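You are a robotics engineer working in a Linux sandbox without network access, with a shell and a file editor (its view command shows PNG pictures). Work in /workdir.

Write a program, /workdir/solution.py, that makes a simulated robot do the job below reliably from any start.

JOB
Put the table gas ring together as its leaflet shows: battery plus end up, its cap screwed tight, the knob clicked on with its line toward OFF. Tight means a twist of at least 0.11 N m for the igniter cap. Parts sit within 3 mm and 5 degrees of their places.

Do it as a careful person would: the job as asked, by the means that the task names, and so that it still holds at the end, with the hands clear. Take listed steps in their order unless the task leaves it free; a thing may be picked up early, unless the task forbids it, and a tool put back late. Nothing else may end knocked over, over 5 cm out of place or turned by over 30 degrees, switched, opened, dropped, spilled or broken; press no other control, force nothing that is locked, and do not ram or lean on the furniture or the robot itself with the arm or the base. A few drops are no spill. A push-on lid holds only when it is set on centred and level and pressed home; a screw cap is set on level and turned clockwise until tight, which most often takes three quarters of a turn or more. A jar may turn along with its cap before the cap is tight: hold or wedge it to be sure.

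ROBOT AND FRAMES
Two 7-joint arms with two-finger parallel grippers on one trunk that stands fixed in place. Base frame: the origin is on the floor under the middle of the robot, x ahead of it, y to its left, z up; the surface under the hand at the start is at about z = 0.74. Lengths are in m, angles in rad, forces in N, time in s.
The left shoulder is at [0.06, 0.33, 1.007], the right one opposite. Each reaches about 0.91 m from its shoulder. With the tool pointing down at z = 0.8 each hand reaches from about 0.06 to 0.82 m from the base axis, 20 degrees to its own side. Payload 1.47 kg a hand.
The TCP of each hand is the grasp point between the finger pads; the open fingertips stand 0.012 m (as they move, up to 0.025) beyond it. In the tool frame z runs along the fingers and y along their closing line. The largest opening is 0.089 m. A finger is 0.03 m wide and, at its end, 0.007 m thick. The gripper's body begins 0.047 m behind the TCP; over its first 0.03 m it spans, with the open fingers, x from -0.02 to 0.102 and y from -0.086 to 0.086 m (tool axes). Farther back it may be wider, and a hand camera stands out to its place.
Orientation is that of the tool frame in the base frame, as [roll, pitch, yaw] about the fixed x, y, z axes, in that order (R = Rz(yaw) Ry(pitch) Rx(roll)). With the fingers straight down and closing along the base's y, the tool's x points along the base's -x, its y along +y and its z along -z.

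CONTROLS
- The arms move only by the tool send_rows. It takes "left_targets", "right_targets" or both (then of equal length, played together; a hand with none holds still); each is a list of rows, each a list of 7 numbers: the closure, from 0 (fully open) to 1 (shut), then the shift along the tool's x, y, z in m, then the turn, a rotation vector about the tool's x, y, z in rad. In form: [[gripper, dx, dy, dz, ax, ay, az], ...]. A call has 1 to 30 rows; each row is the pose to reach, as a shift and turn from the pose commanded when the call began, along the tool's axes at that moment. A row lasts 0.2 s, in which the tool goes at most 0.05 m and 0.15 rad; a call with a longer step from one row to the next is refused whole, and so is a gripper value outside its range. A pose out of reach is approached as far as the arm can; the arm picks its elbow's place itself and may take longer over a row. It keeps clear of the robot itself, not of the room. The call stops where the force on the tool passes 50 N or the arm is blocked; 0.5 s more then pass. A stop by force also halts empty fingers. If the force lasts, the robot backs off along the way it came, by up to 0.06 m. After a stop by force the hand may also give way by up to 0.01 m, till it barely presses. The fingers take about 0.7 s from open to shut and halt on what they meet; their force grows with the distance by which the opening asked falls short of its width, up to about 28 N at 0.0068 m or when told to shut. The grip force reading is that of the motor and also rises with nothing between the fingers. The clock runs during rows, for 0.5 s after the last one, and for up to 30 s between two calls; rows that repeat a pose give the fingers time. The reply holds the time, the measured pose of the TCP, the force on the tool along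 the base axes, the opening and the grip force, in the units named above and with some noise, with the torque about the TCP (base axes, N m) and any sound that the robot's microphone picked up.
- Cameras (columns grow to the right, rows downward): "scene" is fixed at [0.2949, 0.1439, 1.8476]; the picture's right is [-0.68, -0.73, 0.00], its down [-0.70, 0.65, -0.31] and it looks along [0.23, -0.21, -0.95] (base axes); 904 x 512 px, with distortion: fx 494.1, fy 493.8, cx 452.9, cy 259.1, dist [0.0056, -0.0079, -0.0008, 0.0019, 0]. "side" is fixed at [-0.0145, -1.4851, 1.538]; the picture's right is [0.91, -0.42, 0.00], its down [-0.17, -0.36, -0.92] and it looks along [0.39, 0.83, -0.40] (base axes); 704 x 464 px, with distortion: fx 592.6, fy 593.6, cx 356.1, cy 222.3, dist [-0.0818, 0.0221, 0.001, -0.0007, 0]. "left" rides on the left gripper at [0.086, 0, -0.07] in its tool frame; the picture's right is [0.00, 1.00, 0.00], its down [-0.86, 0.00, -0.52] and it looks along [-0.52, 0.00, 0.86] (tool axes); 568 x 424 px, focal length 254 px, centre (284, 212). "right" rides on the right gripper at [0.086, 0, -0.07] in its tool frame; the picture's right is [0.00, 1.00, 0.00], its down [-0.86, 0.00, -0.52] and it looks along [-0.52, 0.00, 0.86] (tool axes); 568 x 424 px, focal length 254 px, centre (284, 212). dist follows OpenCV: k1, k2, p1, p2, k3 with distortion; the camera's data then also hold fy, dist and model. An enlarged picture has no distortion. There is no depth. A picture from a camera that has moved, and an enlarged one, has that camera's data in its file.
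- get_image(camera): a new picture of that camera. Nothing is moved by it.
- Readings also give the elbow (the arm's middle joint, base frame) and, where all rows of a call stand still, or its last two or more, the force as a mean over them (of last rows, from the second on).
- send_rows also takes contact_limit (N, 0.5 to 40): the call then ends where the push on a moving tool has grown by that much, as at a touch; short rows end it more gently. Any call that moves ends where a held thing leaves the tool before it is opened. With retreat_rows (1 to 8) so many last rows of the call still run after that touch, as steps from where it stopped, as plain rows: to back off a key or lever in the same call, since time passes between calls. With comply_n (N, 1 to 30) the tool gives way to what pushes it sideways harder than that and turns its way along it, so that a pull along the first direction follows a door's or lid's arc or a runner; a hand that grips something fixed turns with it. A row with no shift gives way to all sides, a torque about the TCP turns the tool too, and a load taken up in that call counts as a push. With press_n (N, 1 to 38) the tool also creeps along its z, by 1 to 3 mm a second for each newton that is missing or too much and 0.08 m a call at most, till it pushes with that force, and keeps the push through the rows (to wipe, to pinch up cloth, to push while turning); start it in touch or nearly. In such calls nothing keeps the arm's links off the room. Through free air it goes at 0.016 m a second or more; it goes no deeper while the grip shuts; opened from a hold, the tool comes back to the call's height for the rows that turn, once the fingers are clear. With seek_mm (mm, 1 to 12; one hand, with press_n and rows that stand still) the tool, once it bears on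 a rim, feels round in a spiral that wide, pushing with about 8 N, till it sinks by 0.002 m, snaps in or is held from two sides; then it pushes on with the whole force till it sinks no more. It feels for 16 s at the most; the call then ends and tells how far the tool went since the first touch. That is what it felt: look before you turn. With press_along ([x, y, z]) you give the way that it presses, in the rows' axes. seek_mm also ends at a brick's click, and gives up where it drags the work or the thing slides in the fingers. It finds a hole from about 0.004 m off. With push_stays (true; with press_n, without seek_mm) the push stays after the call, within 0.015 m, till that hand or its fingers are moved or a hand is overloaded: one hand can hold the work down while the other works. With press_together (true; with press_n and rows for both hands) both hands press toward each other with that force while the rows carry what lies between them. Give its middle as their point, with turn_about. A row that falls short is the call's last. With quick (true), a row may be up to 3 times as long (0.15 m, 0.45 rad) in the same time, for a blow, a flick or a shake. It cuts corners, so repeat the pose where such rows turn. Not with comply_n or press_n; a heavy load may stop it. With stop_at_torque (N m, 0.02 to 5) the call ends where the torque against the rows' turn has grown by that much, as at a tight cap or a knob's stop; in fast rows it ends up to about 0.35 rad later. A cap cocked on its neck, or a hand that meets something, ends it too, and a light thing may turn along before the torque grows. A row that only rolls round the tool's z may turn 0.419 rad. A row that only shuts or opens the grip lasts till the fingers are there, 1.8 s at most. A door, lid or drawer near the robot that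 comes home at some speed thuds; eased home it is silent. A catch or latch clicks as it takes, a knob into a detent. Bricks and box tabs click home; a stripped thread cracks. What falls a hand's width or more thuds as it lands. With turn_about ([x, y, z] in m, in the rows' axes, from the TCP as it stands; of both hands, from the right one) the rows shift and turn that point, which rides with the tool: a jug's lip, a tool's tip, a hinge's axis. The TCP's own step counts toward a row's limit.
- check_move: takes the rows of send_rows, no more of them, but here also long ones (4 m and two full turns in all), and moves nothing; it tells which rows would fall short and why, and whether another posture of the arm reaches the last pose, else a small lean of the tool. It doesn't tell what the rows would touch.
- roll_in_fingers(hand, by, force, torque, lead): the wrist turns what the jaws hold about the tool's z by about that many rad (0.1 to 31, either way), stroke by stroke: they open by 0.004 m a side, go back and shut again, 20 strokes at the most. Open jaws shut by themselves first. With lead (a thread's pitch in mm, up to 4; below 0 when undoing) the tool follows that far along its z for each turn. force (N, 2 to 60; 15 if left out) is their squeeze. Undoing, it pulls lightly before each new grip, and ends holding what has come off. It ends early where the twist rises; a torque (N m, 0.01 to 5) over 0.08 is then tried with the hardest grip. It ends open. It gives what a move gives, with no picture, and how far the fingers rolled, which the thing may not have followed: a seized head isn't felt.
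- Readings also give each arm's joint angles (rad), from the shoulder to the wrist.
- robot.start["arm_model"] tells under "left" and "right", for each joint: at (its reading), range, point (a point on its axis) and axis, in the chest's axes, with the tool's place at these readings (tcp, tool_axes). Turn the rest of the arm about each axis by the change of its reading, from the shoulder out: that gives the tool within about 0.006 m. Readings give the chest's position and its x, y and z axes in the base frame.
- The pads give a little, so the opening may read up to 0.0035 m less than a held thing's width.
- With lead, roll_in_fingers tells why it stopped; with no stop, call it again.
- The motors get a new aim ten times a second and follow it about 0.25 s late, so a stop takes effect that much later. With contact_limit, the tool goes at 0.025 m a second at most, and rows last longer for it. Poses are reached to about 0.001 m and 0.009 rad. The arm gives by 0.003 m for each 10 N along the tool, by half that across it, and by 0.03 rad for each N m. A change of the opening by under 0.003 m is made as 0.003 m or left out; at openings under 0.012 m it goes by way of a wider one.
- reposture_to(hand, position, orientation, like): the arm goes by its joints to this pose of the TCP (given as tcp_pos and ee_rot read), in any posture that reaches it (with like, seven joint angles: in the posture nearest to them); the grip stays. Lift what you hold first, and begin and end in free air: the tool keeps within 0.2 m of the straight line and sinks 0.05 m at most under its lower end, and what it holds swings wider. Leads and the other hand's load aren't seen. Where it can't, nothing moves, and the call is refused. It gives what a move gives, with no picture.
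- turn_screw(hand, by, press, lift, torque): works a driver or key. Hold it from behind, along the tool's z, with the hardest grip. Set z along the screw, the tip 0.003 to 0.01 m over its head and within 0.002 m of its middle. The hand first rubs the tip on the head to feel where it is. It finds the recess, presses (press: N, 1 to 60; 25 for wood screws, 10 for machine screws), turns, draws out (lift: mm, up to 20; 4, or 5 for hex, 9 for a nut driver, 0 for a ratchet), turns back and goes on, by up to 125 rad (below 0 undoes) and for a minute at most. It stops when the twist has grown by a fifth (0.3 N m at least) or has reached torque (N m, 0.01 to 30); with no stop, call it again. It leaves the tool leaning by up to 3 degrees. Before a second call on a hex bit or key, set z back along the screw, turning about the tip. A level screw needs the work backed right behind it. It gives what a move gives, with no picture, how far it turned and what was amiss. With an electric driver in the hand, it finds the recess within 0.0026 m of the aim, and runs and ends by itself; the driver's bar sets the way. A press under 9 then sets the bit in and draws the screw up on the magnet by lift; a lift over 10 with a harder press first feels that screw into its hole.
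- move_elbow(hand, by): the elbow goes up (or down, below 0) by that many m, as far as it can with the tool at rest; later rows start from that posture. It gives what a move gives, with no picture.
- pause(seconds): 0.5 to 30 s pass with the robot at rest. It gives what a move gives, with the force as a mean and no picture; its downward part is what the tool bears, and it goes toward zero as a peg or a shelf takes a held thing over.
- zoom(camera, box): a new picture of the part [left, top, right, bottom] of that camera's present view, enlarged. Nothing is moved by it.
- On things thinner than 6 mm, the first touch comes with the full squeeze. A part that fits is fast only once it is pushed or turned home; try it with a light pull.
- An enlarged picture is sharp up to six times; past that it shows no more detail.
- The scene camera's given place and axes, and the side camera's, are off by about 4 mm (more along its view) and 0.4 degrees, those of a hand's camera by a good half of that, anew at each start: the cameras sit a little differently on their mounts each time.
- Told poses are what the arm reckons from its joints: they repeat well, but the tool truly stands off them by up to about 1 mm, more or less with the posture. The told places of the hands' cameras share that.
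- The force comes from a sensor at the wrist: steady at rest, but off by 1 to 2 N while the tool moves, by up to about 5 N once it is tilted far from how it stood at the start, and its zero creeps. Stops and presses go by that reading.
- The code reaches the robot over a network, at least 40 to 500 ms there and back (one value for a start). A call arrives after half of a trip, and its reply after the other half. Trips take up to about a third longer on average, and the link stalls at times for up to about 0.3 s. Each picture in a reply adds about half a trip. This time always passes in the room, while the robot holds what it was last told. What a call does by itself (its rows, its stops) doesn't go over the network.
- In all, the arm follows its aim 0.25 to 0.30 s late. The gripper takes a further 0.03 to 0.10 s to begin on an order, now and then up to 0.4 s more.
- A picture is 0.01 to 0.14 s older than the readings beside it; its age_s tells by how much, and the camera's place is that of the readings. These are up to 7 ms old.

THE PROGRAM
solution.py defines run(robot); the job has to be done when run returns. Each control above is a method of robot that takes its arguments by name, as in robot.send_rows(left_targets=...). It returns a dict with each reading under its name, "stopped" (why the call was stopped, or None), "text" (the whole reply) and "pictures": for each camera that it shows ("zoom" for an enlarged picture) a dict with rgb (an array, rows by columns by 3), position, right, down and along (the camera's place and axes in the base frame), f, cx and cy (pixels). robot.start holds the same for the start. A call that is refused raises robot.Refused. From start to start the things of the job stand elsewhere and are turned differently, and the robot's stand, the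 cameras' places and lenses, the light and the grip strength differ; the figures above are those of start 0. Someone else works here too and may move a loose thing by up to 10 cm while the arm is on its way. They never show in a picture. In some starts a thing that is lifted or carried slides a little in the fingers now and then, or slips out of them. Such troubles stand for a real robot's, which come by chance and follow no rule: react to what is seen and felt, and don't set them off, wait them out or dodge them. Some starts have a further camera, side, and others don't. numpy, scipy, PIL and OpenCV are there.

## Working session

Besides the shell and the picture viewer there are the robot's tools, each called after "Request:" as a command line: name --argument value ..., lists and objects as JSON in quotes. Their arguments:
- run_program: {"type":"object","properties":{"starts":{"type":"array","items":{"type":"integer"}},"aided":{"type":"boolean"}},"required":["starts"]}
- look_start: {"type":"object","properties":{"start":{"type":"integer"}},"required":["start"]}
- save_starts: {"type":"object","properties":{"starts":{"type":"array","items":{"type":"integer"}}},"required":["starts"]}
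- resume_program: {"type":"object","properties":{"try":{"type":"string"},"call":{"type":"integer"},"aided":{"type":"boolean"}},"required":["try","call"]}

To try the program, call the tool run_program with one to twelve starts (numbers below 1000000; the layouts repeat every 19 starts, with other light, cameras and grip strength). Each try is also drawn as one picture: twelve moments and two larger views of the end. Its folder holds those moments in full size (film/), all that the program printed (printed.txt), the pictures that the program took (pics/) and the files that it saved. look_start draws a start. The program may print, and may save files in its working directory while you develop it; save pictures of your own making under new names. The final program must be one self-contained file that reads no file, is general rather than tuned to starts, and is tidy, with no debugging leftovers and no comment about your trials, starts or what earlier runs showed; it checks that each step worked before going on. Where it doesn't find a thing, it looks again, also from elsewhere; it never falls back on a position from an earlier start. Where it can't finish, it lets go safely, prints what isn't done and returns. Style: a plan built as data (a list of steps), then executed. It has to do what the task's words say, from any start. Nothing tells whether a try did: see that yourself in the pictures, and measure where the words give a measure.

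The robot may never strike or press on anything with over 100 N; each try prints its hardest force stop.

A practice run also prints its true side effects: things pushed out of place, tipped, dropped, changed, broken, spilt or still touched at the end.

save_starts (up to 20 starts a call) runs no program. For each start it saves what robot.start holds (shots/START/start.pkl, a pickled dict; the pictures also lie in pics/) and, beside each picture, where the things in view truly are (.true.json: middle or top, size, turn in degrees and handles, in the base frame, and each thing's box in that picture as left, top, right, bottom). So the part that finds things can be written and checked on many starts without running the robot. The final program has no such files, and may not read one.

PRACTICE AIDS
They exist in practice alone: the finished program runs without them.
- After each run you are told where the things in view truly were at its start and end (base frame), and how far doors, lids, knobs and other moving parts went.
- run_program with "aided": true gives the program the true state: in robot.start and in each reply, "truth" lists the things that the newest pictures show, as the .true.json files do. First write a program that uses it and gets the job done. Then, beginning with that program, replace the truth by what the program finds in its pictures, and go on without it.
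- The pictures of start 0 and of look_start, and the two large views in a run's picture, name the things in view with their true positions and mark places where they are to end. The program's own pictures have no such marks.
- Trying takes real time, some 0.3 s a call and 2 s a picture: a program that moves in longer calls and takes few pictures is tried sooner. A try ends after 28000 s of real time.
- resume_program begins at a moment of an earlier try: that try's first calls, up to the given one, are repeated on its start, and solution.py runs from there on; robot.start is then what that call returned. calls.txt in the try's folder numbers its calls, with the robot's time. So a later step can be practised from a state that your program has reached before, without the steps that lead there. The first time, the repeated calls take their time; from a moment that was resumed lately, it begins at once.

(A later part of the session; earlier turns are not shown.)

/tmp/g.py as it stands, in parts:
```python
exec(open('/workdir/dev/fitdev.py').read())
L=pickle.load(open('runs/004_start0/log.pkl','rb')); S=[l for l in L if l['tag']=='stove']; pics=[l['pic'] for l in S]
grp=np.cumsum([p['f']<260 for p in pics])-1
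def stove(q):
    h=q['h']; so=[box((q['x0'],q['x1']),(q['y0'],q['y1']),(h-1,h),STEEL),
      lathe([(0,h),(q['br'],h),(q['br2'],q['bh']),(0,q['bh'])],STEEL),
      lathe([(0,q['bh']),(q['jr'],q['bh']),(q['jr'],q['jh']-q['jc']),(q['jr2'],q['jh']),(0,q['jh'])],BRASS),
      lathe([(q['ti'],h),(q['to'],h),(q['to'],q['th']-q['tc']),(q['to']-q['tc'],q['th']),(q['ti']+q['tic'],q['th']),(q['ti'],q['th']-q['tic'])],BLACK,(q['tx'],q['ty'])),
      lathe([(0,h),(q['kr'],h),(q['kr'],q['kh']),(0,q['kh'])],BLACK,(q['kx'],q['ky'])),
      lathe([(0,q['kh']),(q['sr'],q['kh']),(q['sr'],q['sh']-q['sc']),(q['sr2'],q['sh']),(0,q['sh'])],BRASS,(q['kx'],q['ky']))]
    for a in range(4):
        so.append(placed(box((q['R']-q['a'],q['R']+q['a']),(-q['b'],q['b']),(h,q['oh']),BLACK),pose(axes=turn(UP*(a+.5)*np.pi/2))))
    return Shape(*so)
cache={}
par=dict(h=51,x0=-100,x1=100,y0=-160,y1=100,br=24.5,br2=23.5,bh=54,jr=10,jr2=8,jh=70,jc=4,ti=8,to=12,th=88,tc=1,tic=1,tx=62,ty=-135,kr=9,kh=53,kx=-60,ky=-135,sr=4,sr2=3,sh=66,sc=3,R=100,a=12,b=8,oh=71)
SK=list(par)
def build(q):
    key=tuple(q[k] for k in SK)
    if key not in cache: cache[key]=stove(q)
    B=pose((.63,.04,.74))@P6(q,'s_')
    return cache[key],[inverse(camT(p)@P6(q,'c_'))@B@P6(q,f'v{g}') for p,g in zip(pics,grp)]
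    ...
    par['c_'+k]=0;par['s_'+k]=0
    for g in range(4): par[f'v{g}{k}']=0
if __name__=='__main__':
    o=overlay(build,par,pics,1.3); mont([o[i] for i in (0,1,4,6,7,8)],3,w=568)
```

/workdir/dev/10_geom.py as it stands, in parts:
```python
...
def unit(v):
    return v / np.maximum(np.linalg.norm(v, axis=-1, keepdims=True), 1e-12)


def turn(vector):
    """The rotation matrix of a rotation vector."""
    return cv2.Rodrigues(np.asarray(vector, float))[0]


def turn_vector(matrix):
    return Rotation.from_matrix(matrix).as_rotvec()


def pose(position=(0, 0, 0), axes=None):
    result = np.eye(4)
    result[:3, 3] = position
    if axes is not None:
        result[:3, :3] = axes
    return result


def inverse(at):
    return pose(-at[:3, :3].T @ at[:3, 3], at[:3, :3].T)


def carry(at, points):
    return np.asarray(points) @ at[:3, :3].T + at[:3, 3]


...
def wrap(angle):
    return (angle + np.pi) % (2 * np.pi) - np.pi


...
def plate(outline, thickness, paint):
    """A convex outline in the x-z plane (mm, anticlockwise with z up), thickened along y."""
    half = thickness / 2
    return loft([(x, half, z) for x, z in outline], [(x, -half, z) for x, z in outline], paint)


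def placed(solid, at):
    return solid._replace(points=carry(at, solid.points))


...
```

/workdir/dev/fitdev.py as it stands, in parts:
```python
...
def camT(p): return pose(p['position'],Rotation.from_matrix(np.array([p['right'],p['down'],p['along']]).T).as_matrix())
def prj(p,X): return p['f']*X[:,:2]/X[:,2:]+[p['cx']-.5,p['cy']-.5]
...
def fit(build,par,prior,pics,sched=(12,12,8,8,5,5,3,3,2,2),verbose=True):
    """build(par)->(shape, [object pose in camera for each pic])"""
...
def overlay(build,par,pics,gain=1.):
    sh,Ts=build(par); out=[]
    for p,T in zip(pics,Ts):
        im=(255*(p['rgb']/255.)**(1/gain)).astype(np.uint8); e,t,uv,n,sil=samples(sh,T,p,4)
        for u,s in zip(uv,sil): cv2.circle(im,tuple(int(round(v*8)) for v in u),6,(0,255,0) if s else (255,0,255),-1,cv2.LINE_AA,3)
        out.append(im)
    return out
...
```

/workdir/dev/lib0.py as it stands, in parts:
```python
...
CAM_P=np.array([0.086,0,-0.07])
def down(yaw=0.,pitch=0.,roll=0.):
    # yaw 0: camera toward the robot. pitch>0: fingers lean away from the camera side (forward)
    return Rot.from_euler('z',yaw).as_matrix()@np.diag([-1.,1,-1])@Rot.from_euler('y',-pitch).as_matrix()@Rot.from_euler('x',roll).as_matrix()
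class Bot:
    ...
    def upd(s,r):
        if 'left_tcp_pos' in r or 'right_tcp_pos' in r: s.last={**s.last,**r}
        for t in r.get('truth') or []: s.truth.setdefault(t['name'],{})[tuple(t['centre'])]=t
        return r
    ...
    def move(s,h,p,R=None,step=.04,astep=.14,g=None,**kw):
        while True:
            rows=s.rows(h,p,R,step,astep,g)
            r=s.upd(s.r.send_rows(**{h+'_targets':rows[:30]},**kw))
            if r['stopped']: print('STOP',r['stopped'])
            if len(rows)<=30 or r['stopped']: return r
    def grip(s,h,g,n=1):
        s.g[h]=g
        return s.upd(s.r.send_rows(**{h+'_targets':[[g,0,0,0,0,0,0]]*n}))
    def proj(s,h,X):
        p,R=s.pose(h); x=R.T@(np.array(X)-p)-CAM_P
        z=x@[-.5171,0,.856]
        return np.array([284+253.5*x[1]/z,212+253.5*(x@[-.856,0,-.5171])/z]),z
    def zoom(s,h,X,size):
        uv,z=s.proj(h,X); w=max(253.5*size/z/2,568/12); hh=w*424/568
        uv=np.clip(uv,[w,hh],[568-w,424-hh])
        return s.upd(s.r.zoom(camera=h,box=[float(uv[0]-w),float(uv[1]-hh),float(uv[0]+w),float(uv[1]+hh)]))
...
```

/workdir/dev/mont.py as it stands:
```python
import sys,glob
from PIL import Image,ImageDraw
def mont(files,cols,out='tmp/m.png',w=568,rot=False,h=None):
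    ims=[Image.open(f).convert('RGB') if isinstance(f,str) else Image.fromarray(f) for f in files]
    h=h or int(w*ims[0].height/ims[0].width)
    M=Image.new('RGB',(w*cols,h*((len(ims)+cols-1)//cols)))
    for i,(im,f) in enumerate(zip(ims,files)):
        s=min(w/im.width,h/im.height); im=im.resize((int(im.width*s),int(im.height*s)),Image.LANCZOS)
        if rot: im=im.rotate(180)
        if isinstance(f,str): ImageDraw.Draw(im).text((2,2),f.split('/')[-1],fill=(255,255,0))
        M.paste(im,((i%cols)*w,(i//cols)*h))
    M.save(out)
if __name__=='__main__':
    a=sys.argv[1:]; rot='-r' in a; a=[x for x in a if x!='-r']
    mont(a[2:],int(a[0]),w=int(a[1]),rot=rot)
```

View /workdir/tmp/m.png

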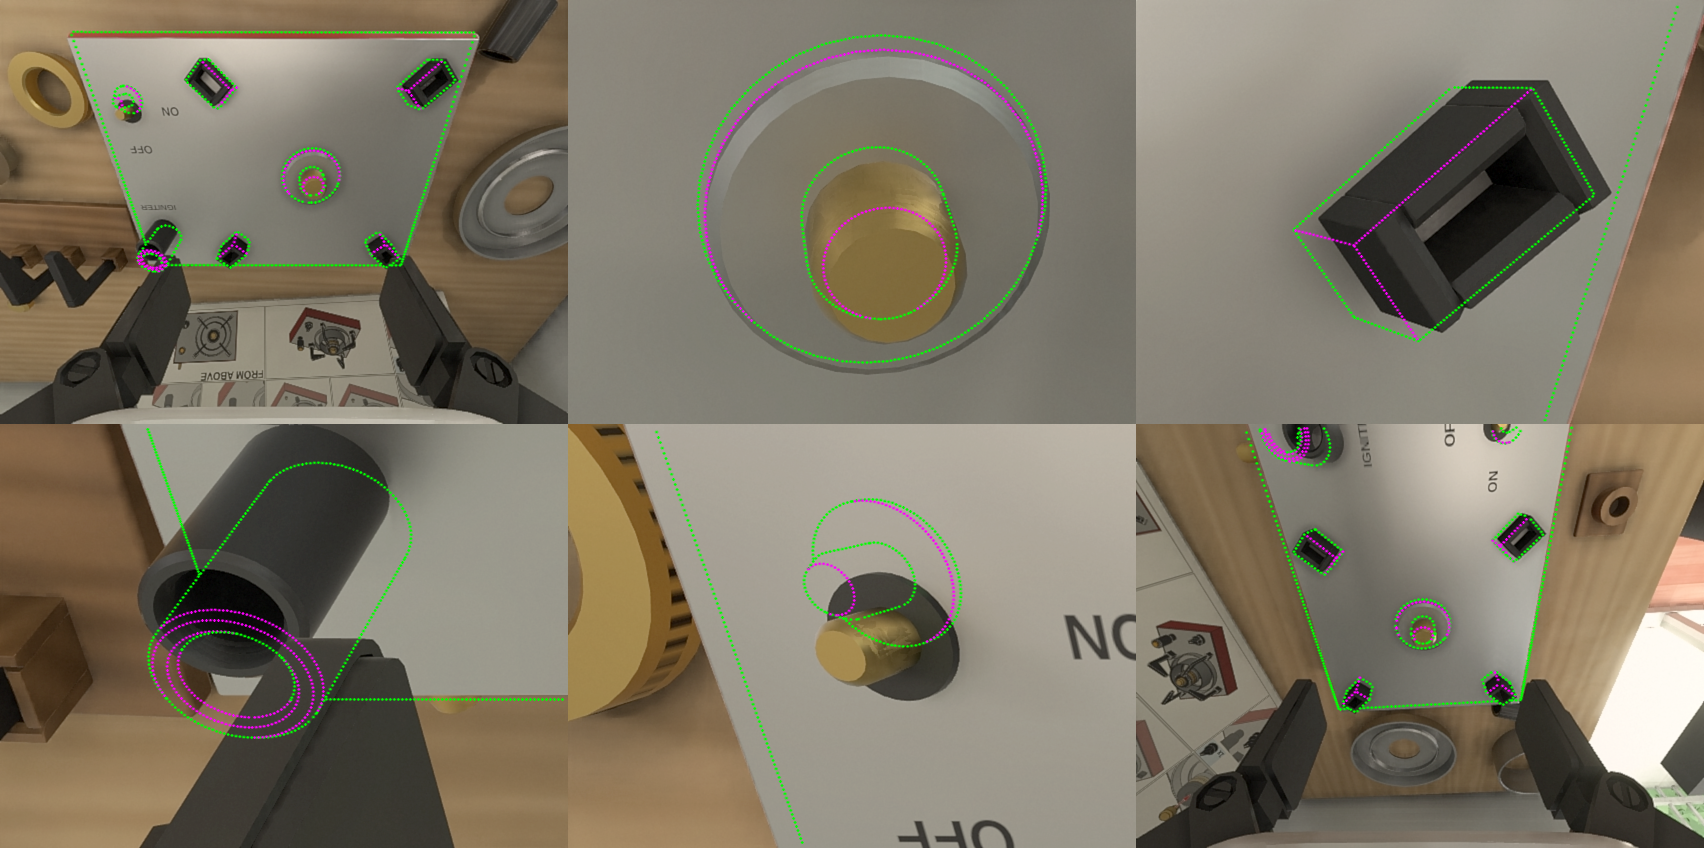

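```bash
cd /workdir; python3 - <<'E'
s=open('/tmp/g.py').read()
s=s.replace("""        so.append(placed(box((q['R']-q['a'],q['R']+q['a']),(-q['b'],q['b']),(h,q['oh']),BLACK),pose(axes=turn(UP*(a+.5)*np.pi/2))))
""","""        at=pose(axes=turn(UP*(a+.5)*np.pi/2))@pose((q['R']*MM,0,0))
        for k,(i,o,ln) in enumerate([(q['ai'],q['a'],2*q['b']),(q['bi'],q['b'],2*q['ai'])]*2):
            so.append(placed(plate([(i,h),(o,h),(o,q['oh']),(i+q['oc'],q['oh']),(i,q['oh']-q['ocz'])],ln,BLACK),at@pose(axes=turn(UP*k*np.pi/2))))
""").replace("tx=62,ty=-135","tx=55,ty=-136").replace("kx=-60,ky=-135","kx=-54,ky=-136").replace("oh=71)","oh=69,ai=7.5,bi=4.5,oc=2,ocz=2)").replace("x0=-100,x1=100,y0=-160,y1=100","x0=-98,x1=98,y0=-163,y1=103")
s=s[:s.index("if __name")]+"""
if __name__=='__main__':
    par['s_x']=1.5
    pr={k:3 for k in['c_x','c_y','c_z','s_x','s_y','h','tx','ty','kx','ky','R','x0','x1','y0','y1','oh']}; pr.update({k:.3 for k in['c_rx','c_ry','c_rz','s_rz']})
    par=fit(build,par,pr,pics,(16,16,12,12,8,8,5))
    pr.update({k:1 for k in SK if k not in pr and k!='th'}); pr['s_z']=1
    for g in range(4): pr.update({f'v{g}{k}':.3 for k in'xyz'});pr.update({f'v{g}r{k}':.05 for k in'xyz'})
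    par=fit(build,par,pr,pics,(12,10,8,6,5,4,3,3,2,2))
    pickle.dump(par,open('tmp/stove.pkl','wb'))
    o=overlay(build,par,pics,1.4); mont([o[i] for i in (0,1,4,6,7,11)],3,w=568)
"""
open('/tmp/g.py','w').write(s)
E
time python3 /tmp/g.py
```

```text
c_x=-0.15(0.31) c_y=-1.23(0.04) c_z=-3.23(0.09) s_x=1.08(0.08) s_y=0.49(0.01) h=52.33(0.04) tx=54.52(0.04) ty=-137.57(0.07) kx=-54.62(0.04) ky=-138.84(0.06) R=103.68(0.04) x0=-99.43(0.05) x1=97.71(0.05) y0=-165.65(0.08) y1=103.64(0.05) oh=69.07(0.04) c_rx=-0.18(0.01) c_ry=-0.10(0.10) c_rz=0.22(0.17) s_rz=-0.37(0.20) rms 1.75
c_x=-0.15(0.38) c_y=-0.16(0.53) c_z=-6.25(1.45) s_x=0.13(0.17) s_y=0.75(0.22) h=52.94(0.25) tx=54.65(0.38) ty=-139.03(0.95) kx=-54.29(0.37) ky=-139.92(0.96) R=105.44(0.72) x0=-99.75(0.68) x1=99.97(0.68) y0=-167.69(1.15) y1=105.11(0.72) oh=71.60(0.13) c_rx=-0.08(0.03) c_ry=-0.09(0.11) c_rz=0.24(0.18) s_rz=-0.36(0.21) br=24.53(0.17) br2=24.53(0.17) bh=56.02(0.23) jr=9.94(0.08) jr2=8.33(0.06) jh=75.81(0.12) jc=5.94(0.45) ti=9.21(0.07) to=11.18(0.08) tc=0.23(0.05) tic=0.10(0.04) kr=8.31(0.06) kh=55.01(0.24) sr=4.19(0.05) sr2=3.13(0.05) sh=67.54(0.17) sc=2.00(0.24) a=11.81(0.08) b=8.65(0.06) ai=7.69(0.05) bi=4.59(0.03) oc=1.57(0.02) ocz=1.44(0.03) s_z=-0.35(0.96) v0x=0.06(0.22) v0y=-0.13(0.22) v0z=-0.17(0.15) v0rx=-0.04(0.03) v0ry=0.04(0.03) v0rz=-0.01(0.03) v1x=-0.14(0.21) v1y=0.11(0.21) v1z=-0.01(0.15) v1rx=0.01(0.03) v1ry=0.08(0.03) v1rz=-0.00(0.03) v2x=0.10(0.21) v2y=-0.04(0.21) v2z=0.03(0.15) v2rx=0.04(0.03) v2ry=0.04(0.03) v2rz=0.00(0.03) v3x=-0.03(0.22) v3y=0.06(0.22) v3z=0.13(0.15) v3rx=0.01(0.03) v3ry=0.00(0.03) v3rz=0.01(0.03) rms 0.49
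real	0m10.612s
user	0m15.862s
sys	0m0.866s
```

View /workdir/tmp/m.png

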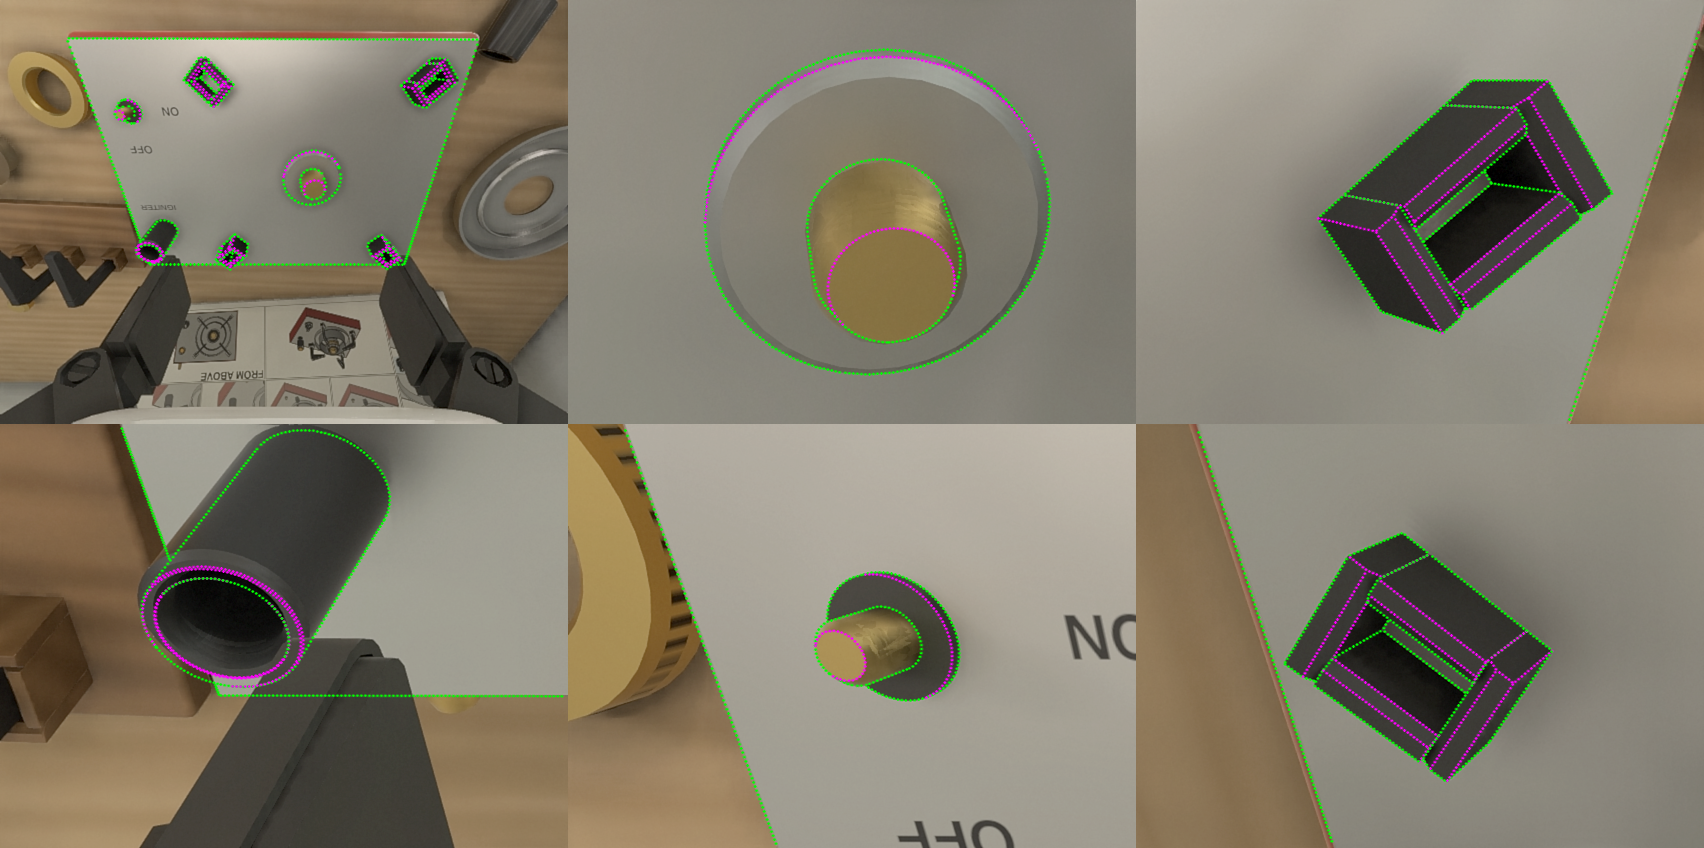

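```bash
cd /workdir; cat > dev/30_chain.py <<'E'


# ---------------------------------------------------------------- kinematics

def skews(v):
    result = np.zeros(v.shape + (3,))
    result[..., [2, 0, 1], [1, 2, 0]] = v
    result[..., [1, 2, 0], [2, 0, 1]] = -v
    return result


class Chain:
    """One arm's kinematics, for many postures at once."""

    # Balls that cover the links of the upright left arm: link, place from the shoulder, radius.
    BALLS = np.array([
        (2, 0.0, 0.0, 0.2, 0.06), (2, 0.053, -0.02, 0.293, 0.06), (3, 0.053, -0.09, 0.293, 0.055),
        (3, 0.0, -0.07, 0.36, 0.055), (3, -0.025, 0.0, 0.42, 0.05), (3, -0.025, 0.0, 0.47, 0.048),
        (4, -0.025, 0.04, 0.52, 0.036), (4, -0.025, 0.068, 0.57, 0.034), (4, -0.025, 0.066, 0.635, 0.044),
        (5, -0.025, 0.03, 0.635, 0.045), (5, -0.025, -0.015, 0.635, 0.047), (5, -0.101, 0.0, 0.625, 0.047),
        (5, -0.101, 0.0, 0.68, 0.045), (5, -0.101, 0.0, 0.73, 0.043)])

    def __init__(self, model, chest):
        self.limits = np.array(model["range"])
        self.pivots = carry(chest, model["point"])
        self.axes = unit(np.array(model["axis"])) @ chest[:3, :3].T
        self.tool = chest @ pose(model["tcp"], Rotation.from_matrix(np.transpose(model["tool_axes"])).as_matrix())
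        tool, _, pivots, axes = self.forward(-np.array([model["at"]]))
        self.tool, self.pivots, self.axes = tool[0], pivots[0], axes[0]
        self.shoulder = self.pivots[0]
        self.side = np.sign(self.shoulder[1])
        self.ball_places = self.BALLS[:, 1:4] * (1, self.side, 1) + self.shoulder

    def forward(self, joints):
        """The tool's pose, the links' motions from upright, and the joints' pivots and axes."""
        cross = skews(self.axes)
        spin = (np.eye(3) + np.sin(joints)[..., None, None] * cross
                + (1 - np.cos(joints))[..., None, None] * (cross @ cross))
        links = np.zeros(joints.shape + (4, 4))
        links[..., :3, :3], links[..., 3, 3] = spin, 1
        links[..., :3, 3] = self.pivots - np.einsum("njab,jb->nja", spin, self.pivots)
        for j in range(1, 7):
            links[:, j] = links[:, j - 1] @ links[:, j]
        pivots = np.einsum("njab,jb->nja", links[..., :3, :3], self.pivots) + links[..., :3, 3]
        return links[:, 6] @ self.tool, links, pivots, np.einsum("njab,jb->nja", links[..., :3, :3], self.axes)

    def balls(self, links):
        own = links[:, self.BALLS[:, 0].astype(int)]
        return np.einsum("njab,jb->nja", own[..., :3, :3], self.ball_places) + own[..., :3, 3]

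    def solve(self, joints, targets, rounds, keep_elbow=False):
        """Goes from these postures to the targets by the least joint motion; tells which arrive."""
        joints = np.array(joints, float)
        for _ in range(rounds):
            tool, _, pivots, axes = self.forward(joints)
            error = np.c_[targets[:, :3, 3] - tool[:, :3, 3],
                          0.3 * turn_vector(targets[:, :3, :3] @ tool[:, :3, :3].transpose(0, 2, 1))]
            lever = np.concatenate([np.cross(axes, tool[:, None, :3, 3] - pivots), 0.3 * axes], axis=2)
            if keep_elbow:
                lever[:, 2] = 0
            weights = np.linalg.solve(lever.transpose(0, 2, 1) @ lever + 2e-5 * np.eye(6), error[..., None])
            step = (lever @ weights)[..., 0]
            joints += step / np.maximum(1, np.abs(step).max(axis=1, keepdims=True) / 0.5)
        return joints, np.linalg.norm(error, axis=1) < 5e-4

    def postures(self, targets, elbow):
        """Elbow-up postures for the targets with the upper arm's twist given; tells which are valid."""
        wrist = targets[:, :3, 3] - 0.24 * targets[:, :3, 2] - self.shoulder
        bearing = np.arctan2(wrist[:, 1], wrist[:, 0]) * self.axes[0, 2]
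        joints = np.tile([0, 0.1, elbow, 1.9, 0, 1.1, 0.0], (len(targets), 1))
        joints[:, 0] = bearing - elbow * 0.9
        rest = self.forward(joints)[0][:, :3, :3].transpose(0, 2, 1) @ targets[:, :3, :3]
        joints[:, 6] = np.arctan2(rest[:, 1, 0] - rest[:, 0, 1], rest[:, 0, 0] + rest[:, 1, 1]) * self.axes[6, 2]
        joints, arrived = self.solve(joints, targets, 16, keep_elbow=True)
        joints = wrap(joints)
        return joints, arrived & (self.slack(joints) > 0)

    def slack(self, joints):
        """How far the nearest joint is from its limit, or the elbow from being stretched."""
        room = np.minimum(joints - self.limits[:, 0], self.limits[:, 1] - joints).min(axis=1)
        return np.minimum(room, joints[:, 3] - 0.4)
E
cat > dev/e3.py <<'E'

import pickle,time
LOG=[]
def mk(b):
    st=b.r.start; b.C={h:Chain(st['arm_model'][h],pose(st['chest position'])) for h in('left','right')}
def rep(b,h,p,R,elbow=0.):
    q,ok=b.C[h].postures(pose(p,R)[None],elbow); t=b.last['time']
    if not ok[0]: print('no ik',p,q); return
    try: r=b.upd(b.r.reposture_to(hand=h,position=[float(v) for v in p],orientation=Rot.from_matrix(R).as_euler('xyz').tolist(),like=q[0].tolist()))
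    except b.r.Refused as e: print('REFUSED',e); return
    P,RR=b.pose(h)
    print(h,'dt',round(r['time']-t,1),'dq',np.round(r[h+'_joint angles']-q[0],2),'e',np.round((P-p)*1000,1),np.round(turn_vector(RR@R.T)*1000),r['stopped'])
    return r
def shot(b,h,tag,X=None,size=None):
    r=b.zoom(h,X,size) if X is not None else b.upd(b.r.get_image(camera=h))
    pic=list(r['pictures'].values())[0]
    LOG.append(dict(tag=tag,hand=h,pic=pic,pose=b.pose(h),poses={k:b.pose(k) for k in('left','right')},q=b.last[h+'_joint angles'],gap={k:b.last[k+'_finger_gap'] for k in('left','right')},keys=list(r)))
def run(robot):
    b=Bot(robot); mk(b)
    S=np.array(b.T('table gas ring')['centre'])
    c=np.array([S[0]-.01,S[1]+.028,.79])
    for p,yaw,pitch in [(c+[0,0,.12],.5,0),(c+[0,0,.12],2,0),(c+[0,0,.12],3.5,0),(c+[0,-.1,.2],3.1,0),(c+[-.1,-.08,.25],.2,0),(c+[-.14,-.1,.09],.2,.45),(c+[0,-.13,.1],1.57,.0)]:
        r=rep(b,'left',p,down(yaw,pitch)); b.grip('left',0,1)
        shot(b,'left','stove')
        for X in [c,c+[.072,.072,.01],c+[.072,-.072,.01],c+[-.072,.072,.01],c+[-.072,-.072,.01],c+[.055,-.138,.02],c+[-.055,-.138,.01]]:
            uv,z=b.proj('left',X)
            if 20<uv[0]<548 and 20<uv[1]<(380 if abs(uv[0]-284)<70 else 235): shot(b,'left','stove',X,.075)
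    print(r['text'][:100],r['text'][-300:])
    p=np.array([.45,.1,.95]); R=down(.4); rep(b,'left',p,R)
    for i in range(3):
        b.move('left',p,R); P,RR=b.pose('left'); print('fine',np.round((P-p)*1000,1),np.round(turn_vector(RR@R.T)*1000))
    for i in range(6):
        r=b.upd(robot.send_rows(left_targets=[[0,.0003,.0003,0,0,0,0]])); print(r['left_tcp_pos'],r['left_ee_rot'],r['time'])
    # look at the right gripper with the left camera
    X=np.array([.45,-.2,1.0])
    R=down(-1.57,1.0); rep(b,'left',X+[0,0,.04]-R@np.array([-.5171,0,.856])*.3-R@CAM_P,R,-.5)
    for yaw in (1.57,3.14):
        rep(b,'right',X,down(yaw))
        for g in (0,.35,.65,1):
            b.grip('right',g,4); shot(b,'left','gripper',X+[0,0,.05],.3); shot(b,'left','gripper',X+[0,0,.0],.15); shot(b,'right','own')
            print(g,b.last['right_finger_gap'],b.last['right_gripper_force'])
    pickle.dump(LOG,open('log.pkl','wb'))
E
cat dev/10_geom.py dev/30_chain.py dev/lib0.py dev/e3.py > solution.py; python3 - <<'E'
exec(open('/workdir/solution.py').read())
st=pickle.load(open('/workdir/shots/0/start.pkl','rb'))
for h in('left','right'):
    C=Chain(st['arm_model'][h],pose(st['chest position']))
    T=np.array([pose((.55,0,.85),down(y)) for y in np.arange(0,6.28,.8)]); t=time.time()
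    q,ok=C.postures(T,0); print(q.round(2)[::3],ok,time.time()-t)
R=down(-1.57,1.0);X=np.array([.45,-.2,1.0]);p=X+[0,0,.04]-R@np.array([-.5171,0,.856])*.3-R@CAM_P
C=Chain(st['arm_model']['left'],pose(st['chest position']))
for e in (-1,-.5,0,.5):
    q,ok=C.postures(pose(p,R)[None],e); print(p,q.round(2),ok,(C.balls(C.forward(q)[1])[0,:,1]+C.BALLS[:,4]).max())
E
```

```text
[[ 0.59  0.52  0.    1.67  0.    0.94 -2.55]
 [ 0.59  0.52  0.    1.67  0.    0.94 -0.15]
 [ 0.59  0.52  0.    1.67  0.    0.94  2.25]] [ True  True  True  True  True  True  True  True] 0.003256559371948242
[[ 0.59  0.52  0.    1.67 -0.    0.95 -2.55]
 [ 0.59  0.52  0.    1.67 -0.    0.95  1.33]
 [ 0.59  0.52  0.    1.67 -0.    0.95 -1.07]] [ True  True  True  True  True  True  True  True] 0.0028524398803710938
[ 0.44984508 -0.00546218  1.08275758] [[ 1.56 -0.38 -1.    2.23  0.82  0.74  1.56]] [ True] 0.4646398764824355
[ 0.44984508 -0.00546218  1.08275758] [[ 0.96 -0.21 -0.5   2.2   1.06  0.92  1.42]] [ True] 0.42337316353193055
[ 0.44984508 -0.00546218  1.08275758] [[ 0.41 -0.18  0.    2.19  1.15  1.01  1.37]] [ True] 0.40386533726449686
[ 0.44984508 -0.00546218  1.08275758] [[-0.14 -0.2   0.5   2.18  1.23  1.1   1.34]] [ True] 0.38429346395294567
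```

Request:
run_program --starts '[5]' --aided true

```text
start 5: the program ran to its end; ended at 62 s after 107 calls; force stops 0; side effects: none; picture: runs/005_start5/film.png
truly, at the start (base frame, m): drip pan middle [0.656, 0.412, 0.748], turned -89.0 degrees; burner body middle [0.524, -0.266, 0.758], turned 138.0 degrees; brass flame ring middle [0.365, -0.285, 0.747], turned -140.0 degrees; black burner cap middle [0.401, -0.038, 0.747], turned 107.0 degrees; small brass crown middle [0.362, 0.139, 0.751], turned -150.0 degrees; wind shield ring middle [0.444, 0.409, 0.76], turned 158.0 degrees; pot support middle [0.637, -0.129, 0.789], turned 18.0 degrees; pot support middle [0.653, -0.178, 0.789], turned 18.0 degrees; pot support middle [0.669, -0.228, 0.789], turned 18.0 degrees; pot support middle [0.685, -0.277, 0.789], turned 18.0 degrees; battery middle [0.481, -0.162, 0.765], turned 141.0 degrees; igniter cap middle [0.426, 0.231, 0.755], turned -19.0 degrees; gas knob middle [0.389, -0.161, 0.754], turned -5.0 degrees; wooden cell stand middle [0.415, 0.06, 0.75], turned -90.0 degrees; table gas ring middle [0.591, 0.11, 0.784], turned -90.0 degrees; wooden drying block middle [0.666, -0.201, 0.754], turned -72.0 degrees
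truly, at the end (base frame, m): drip pan middle [0.656, 0.412, 0.748], turned -89.0 degrees; burner body middle [0.524, -0.266, 0.758], turned 138.0 degrees; brass flame ring middle [0.365, -0.285, 0.747], turned -140.0 degrees; black burner cap middle [0.401, -0.038, 0.747], turned 107.0 degrees; small brass crown middle [0.362, 0.139, 0.751], turned -150.0 degrees; wind shield ring middle [0.444, 0.409, 0.76], turned 158.0 degrees; pot support middle [0.637, -0.129, 0.789], turned 18.0 degrees; pot support middle [0.653, -0.178, 0.789], turned 18.0 degrees; pot support middle [0.669, -0.228, 0.789], turned 18.0 degrees; pot support middle [0.685, -0.277, 0.789], turned 18.0 degrees; battery middle [0.481, -0.162, 0.765], turned 141.0 degrees; igniter cap middle [0.426, 0.231, 0.755], turned -19.0 degrees; gas knob middle [0.389, -0.161, 0.754], turned -5.0 degrees; wooden drying block middle [0.666, -0.201, 0.754], turned -72.0 degrees; pump head middle [0.436, -0.435, 0.751], turned -90.0 degrees; wooden cell stand middle [0.415, 0.06, 0.75], turned -90.0 degrees
left dt 1.7 dq [-0.  0.  0. -0. -0.  0. -0.] e [ 0.2 -0.1 -0.5] [-0.  2. -0.] None
left dt 3.1 dq [-0. -0.  0.  0. -0. -0.  0.] e [-0.1  0.3 -0.4] [ 0. -1.  2.] None
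left dt 3.0 dq [ 0.01 -0.   -0.01  0.    0.   -0.    0.  ] e [-0.5 -0.4  0.1] [ 0. -2.  1.] None
left dt 1.7 dq [ 0.    0.    0.   -0.   -0.01 -0.    0.01] e [ 0.1 -0.6 -0.2] [ 5. -4.  3.] None
left dt 4.7 dq [-0.04  0.    0.04  0.   -0.   -0.    0.  ] e [ 0.1  0.1 -0.2] [-2. -0.  3.] None
left dt 2.1 dq [-0.11  0.    0.11 -0.   -0.01  0.    0.  ] e [-0.4 -0.4 -0.4] [ 1.  0. -6.] None
left dt 2.2 dq [-0.  0.  0. -0. -0.  0.  0.] e [-0.2 -0.6  0. ] [-0.  2.  3.] None
time: 23.1
left_tcp_pos: [0.5808, 0.0074, 0.89]
left_ee_rot: [3.14, 0.0, -1.569]
left_wrist_force: [ t_wrist_torque: [0.01, -0.08, 0.0]
right_finger_gap: 0.0888
right_gripper_force: 0.1
right_joint angles: [1.461, -0.471, -0.867, 2.077, -0.361, 1.395, -2.424]
right_elbow: [0.0889, -0.4369, 1.2829]
chest position: [0.0001, -0.0, 1.0071]
chest axes: [[1.0, 0.0, 0.0], [0.0, 1.0, 0.0], [0.0, 0.0, 1.0]]
left dt 2.6 dq [-0.04 -0.    0.04  0.    0.   -0.   -0.  ] e [-0.4  0.1 -0.5] [-1. -1. -0.] None
fine [-0.1  0.3  0.7] [-1. -1.  2.]
fine [-0.3 -0.9 -0.2] [-1. -1.  2.]
fine [ 1.   0.3 -0.3] [ 4. -0. -2.]
[0.4503, 0.1009, 0.9496] [3.14, 0.002, -2.744] 29.6
[0.4502, 0.1009, 0.9494] [3.138, 0.002, -2.744] 30.3
[0.4502, 0.1009, 0.9495] [3.138, 0.002, -2.744] 31.1
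[0.4492, 0.101, 0.9496] [3.138, 0.002, -2.744] 31.9
[0.4492, 0.101, 0.9495] [3.138, 0.002, -2.744] 32.6
[0.4483, 0.1018, 0.9499] [3.14, 0.002, -2.744] 33.4
left dt 4.8 dq [-0.04  0.01  0.03 -0.    0.01  0.01 -0.01] e [-0.1  0.4 -0.4] [-4.  4. -2.] None
right dt 5.6 dq [ 0.04  0.   -0.04 -0.   -0.01  0.    0.01] e [ 0.1  0.4 -0.2] [-3.  2. -1.] None
0 0.0888 0.1
0.35 0.058 0.0
0.65 0.0308 0.0
1 0.0 22.9
right dt 2.8 dq [ 0.03 -0.   -0.03  0.   -0.01 -0.    0.01] e [ 0.1 -0.1 -0.3] [-2. -2. -2.] None
0 0.0888 0.0
0.35 0.058 0.0
0.65 0.0308 0.0
1 0.0 22.6
```

```bash
cd /workdir; python3 - <<'E'
s=open('/tmp/g.py').read()
s=s.replace("runs/004_start0","runs/005_start5").replace("pose((.63,.04,.74))","pose((.58,.14,.74))").replace("range(4): par[f","range(7): par[f").replace("for g in range(4): pr","for g in range(7): pr")
s=s.replace("(q['to'],q['th']-q['tc'])","(q['to'],q['th']-q['tcz'])").replace("(q['ti'],q['th']-q['tic'])","(q['ti'],q['th']-q['ticz'])")
s=s.replace("SK=list(par)","par.update(h=52,x0=-98,x1=98,y0=-165,y1=103,br=24,br2=22.5,bh=55.5,jr=9.8,jr2=8.2,jh=74.5,jc=3,tx=54,ty=-137,kx=-54,ky=-137,R=103.5,oh=70.5,ti=7.6,to=11,tc=1,tcz=2,tic=1.2,ticz=1.5,th=86,sh=66,kh=54,kr=8.2,a=11.6,b=8.5,oc=1.5,ocz=1.5)\nSK=list(par)")
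s=s.replace("if k not in pr and k!='th'}); pr['s_z']=1","if k not in pr and k!='h'}); pr['s_z']=3; pr.pop('h'); par['h']=52").replace("'s_y','h',","'s_y','s_z','h',").replace("par['s_x']=1.5","par['s_x']=0")
s=s.replace("(0,1,4,6,7,11)],3,w=568)","[i for i,l in enumerate(S) if l['pic']['f']>260 and max(np.linalg.norm(prj(l['pic'],carry(inverse(camT(l['pic'])),[[x,y,.81]]))-[284,212])<110 for x,y in [(.634,.003)])][:4]+[1,len(S)-1]],3,w=450)")
open('/tmp/g.py','w').write(s)
E
python3 /tmp/g.py | sed 's/ v0x.*rms/ rms/'; cat > /tmp/c.py <<'E'
import pickle,sys
sys.path.insert(0,'dev')
from mont import mont
L=pickle.load(open('runs/005_start5/log.pkl','rb'))
G=[l['pic']['rgb'] for l in L if l['tag']=='gripper']; O=[l['pic']['rgb'] for l in L if l['tag']=='own']
print(L[1]['keys'])
mont([(255*(g/255)**.6).astype('uint8') for g in [G[i] for i in (0,2,6,1,7,8,14,15)]+[O[2]]],3,'tmp/m2.png',w=540,rot=True)
E
python3 /tmp/c.py
```

```text
c_x=-1.04(0.02) c_y=-0.43(0.04) c_z=1.24(0.06) s_x=-0.42(0.01) s_y=-0.14(0.01) s_z=1.06(0.06) h=52.93(0.02) tx=52.33(0.02) ty=-134.31(0.02) kx=-52.33(0.02) ky=-134.39(0.02) R=101.41(0.01) x0=-95.87(0.02) x1=96.19(0.02) y0=-163.19(0.02) y1=100.92(0.02) oh=70.73(0.02) c_rx=0.03(0.00) c_ry=0.00(0.00) c_rz=-0.04(0.00) s_rz=0.07(0.01) rms 1.64
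c_x=-1.40(0.24) c_y=0.03(0.47) c_z=0.45(0.79) s_x=-0.39(0.15) s_y=-0.20(0.14) s_z=3.37(0.78) tx=52.03(0.08) ty=-134.14(0.20) kx=-52.20(0.08) ky=-134.13(0.20) R=101.08(0.15) x0=-95.85(0.14) x1=95.99(0.14) y0=-163.15(0.24) y1=100.84(0.15) oh=70.03(0.03) c_rx=-0.03(0.02) c_ry=0.08(0.05) c_rz=-0.06(0.07) s_rz=0.11(0.08) br=23.44(0.04) br2=23.52(0.04) bh=55.09(0.03) jr=9.84(0.03) jr2=7.99(0.03) jh=74.09(0.06) jc=2.93(0.08) ti=7.67(0.05) to=11.44(0.02) th=84.93(0.06) tc=1.87(0.03) tic=1.80(0.06) kr=7.98(0.03) kh=53.18(0.11) sr=3.99(0.03) sr2=3.04(0.04) sh=65.88(0.10) sc=1.65(0.17) a=11.27(0.02) b=8.25(0.01) ai=7.37(0.01) bi=4.37(0.01) oc=1.49(0.02) ocz=1.38(0.03) tcz=1.99(0.04) ticz=2.86(0.18) rms 0.62
['stopped', 'text', '6.00 times; it has an f, cx and cy of its own', 'truth', 'pictures']
```

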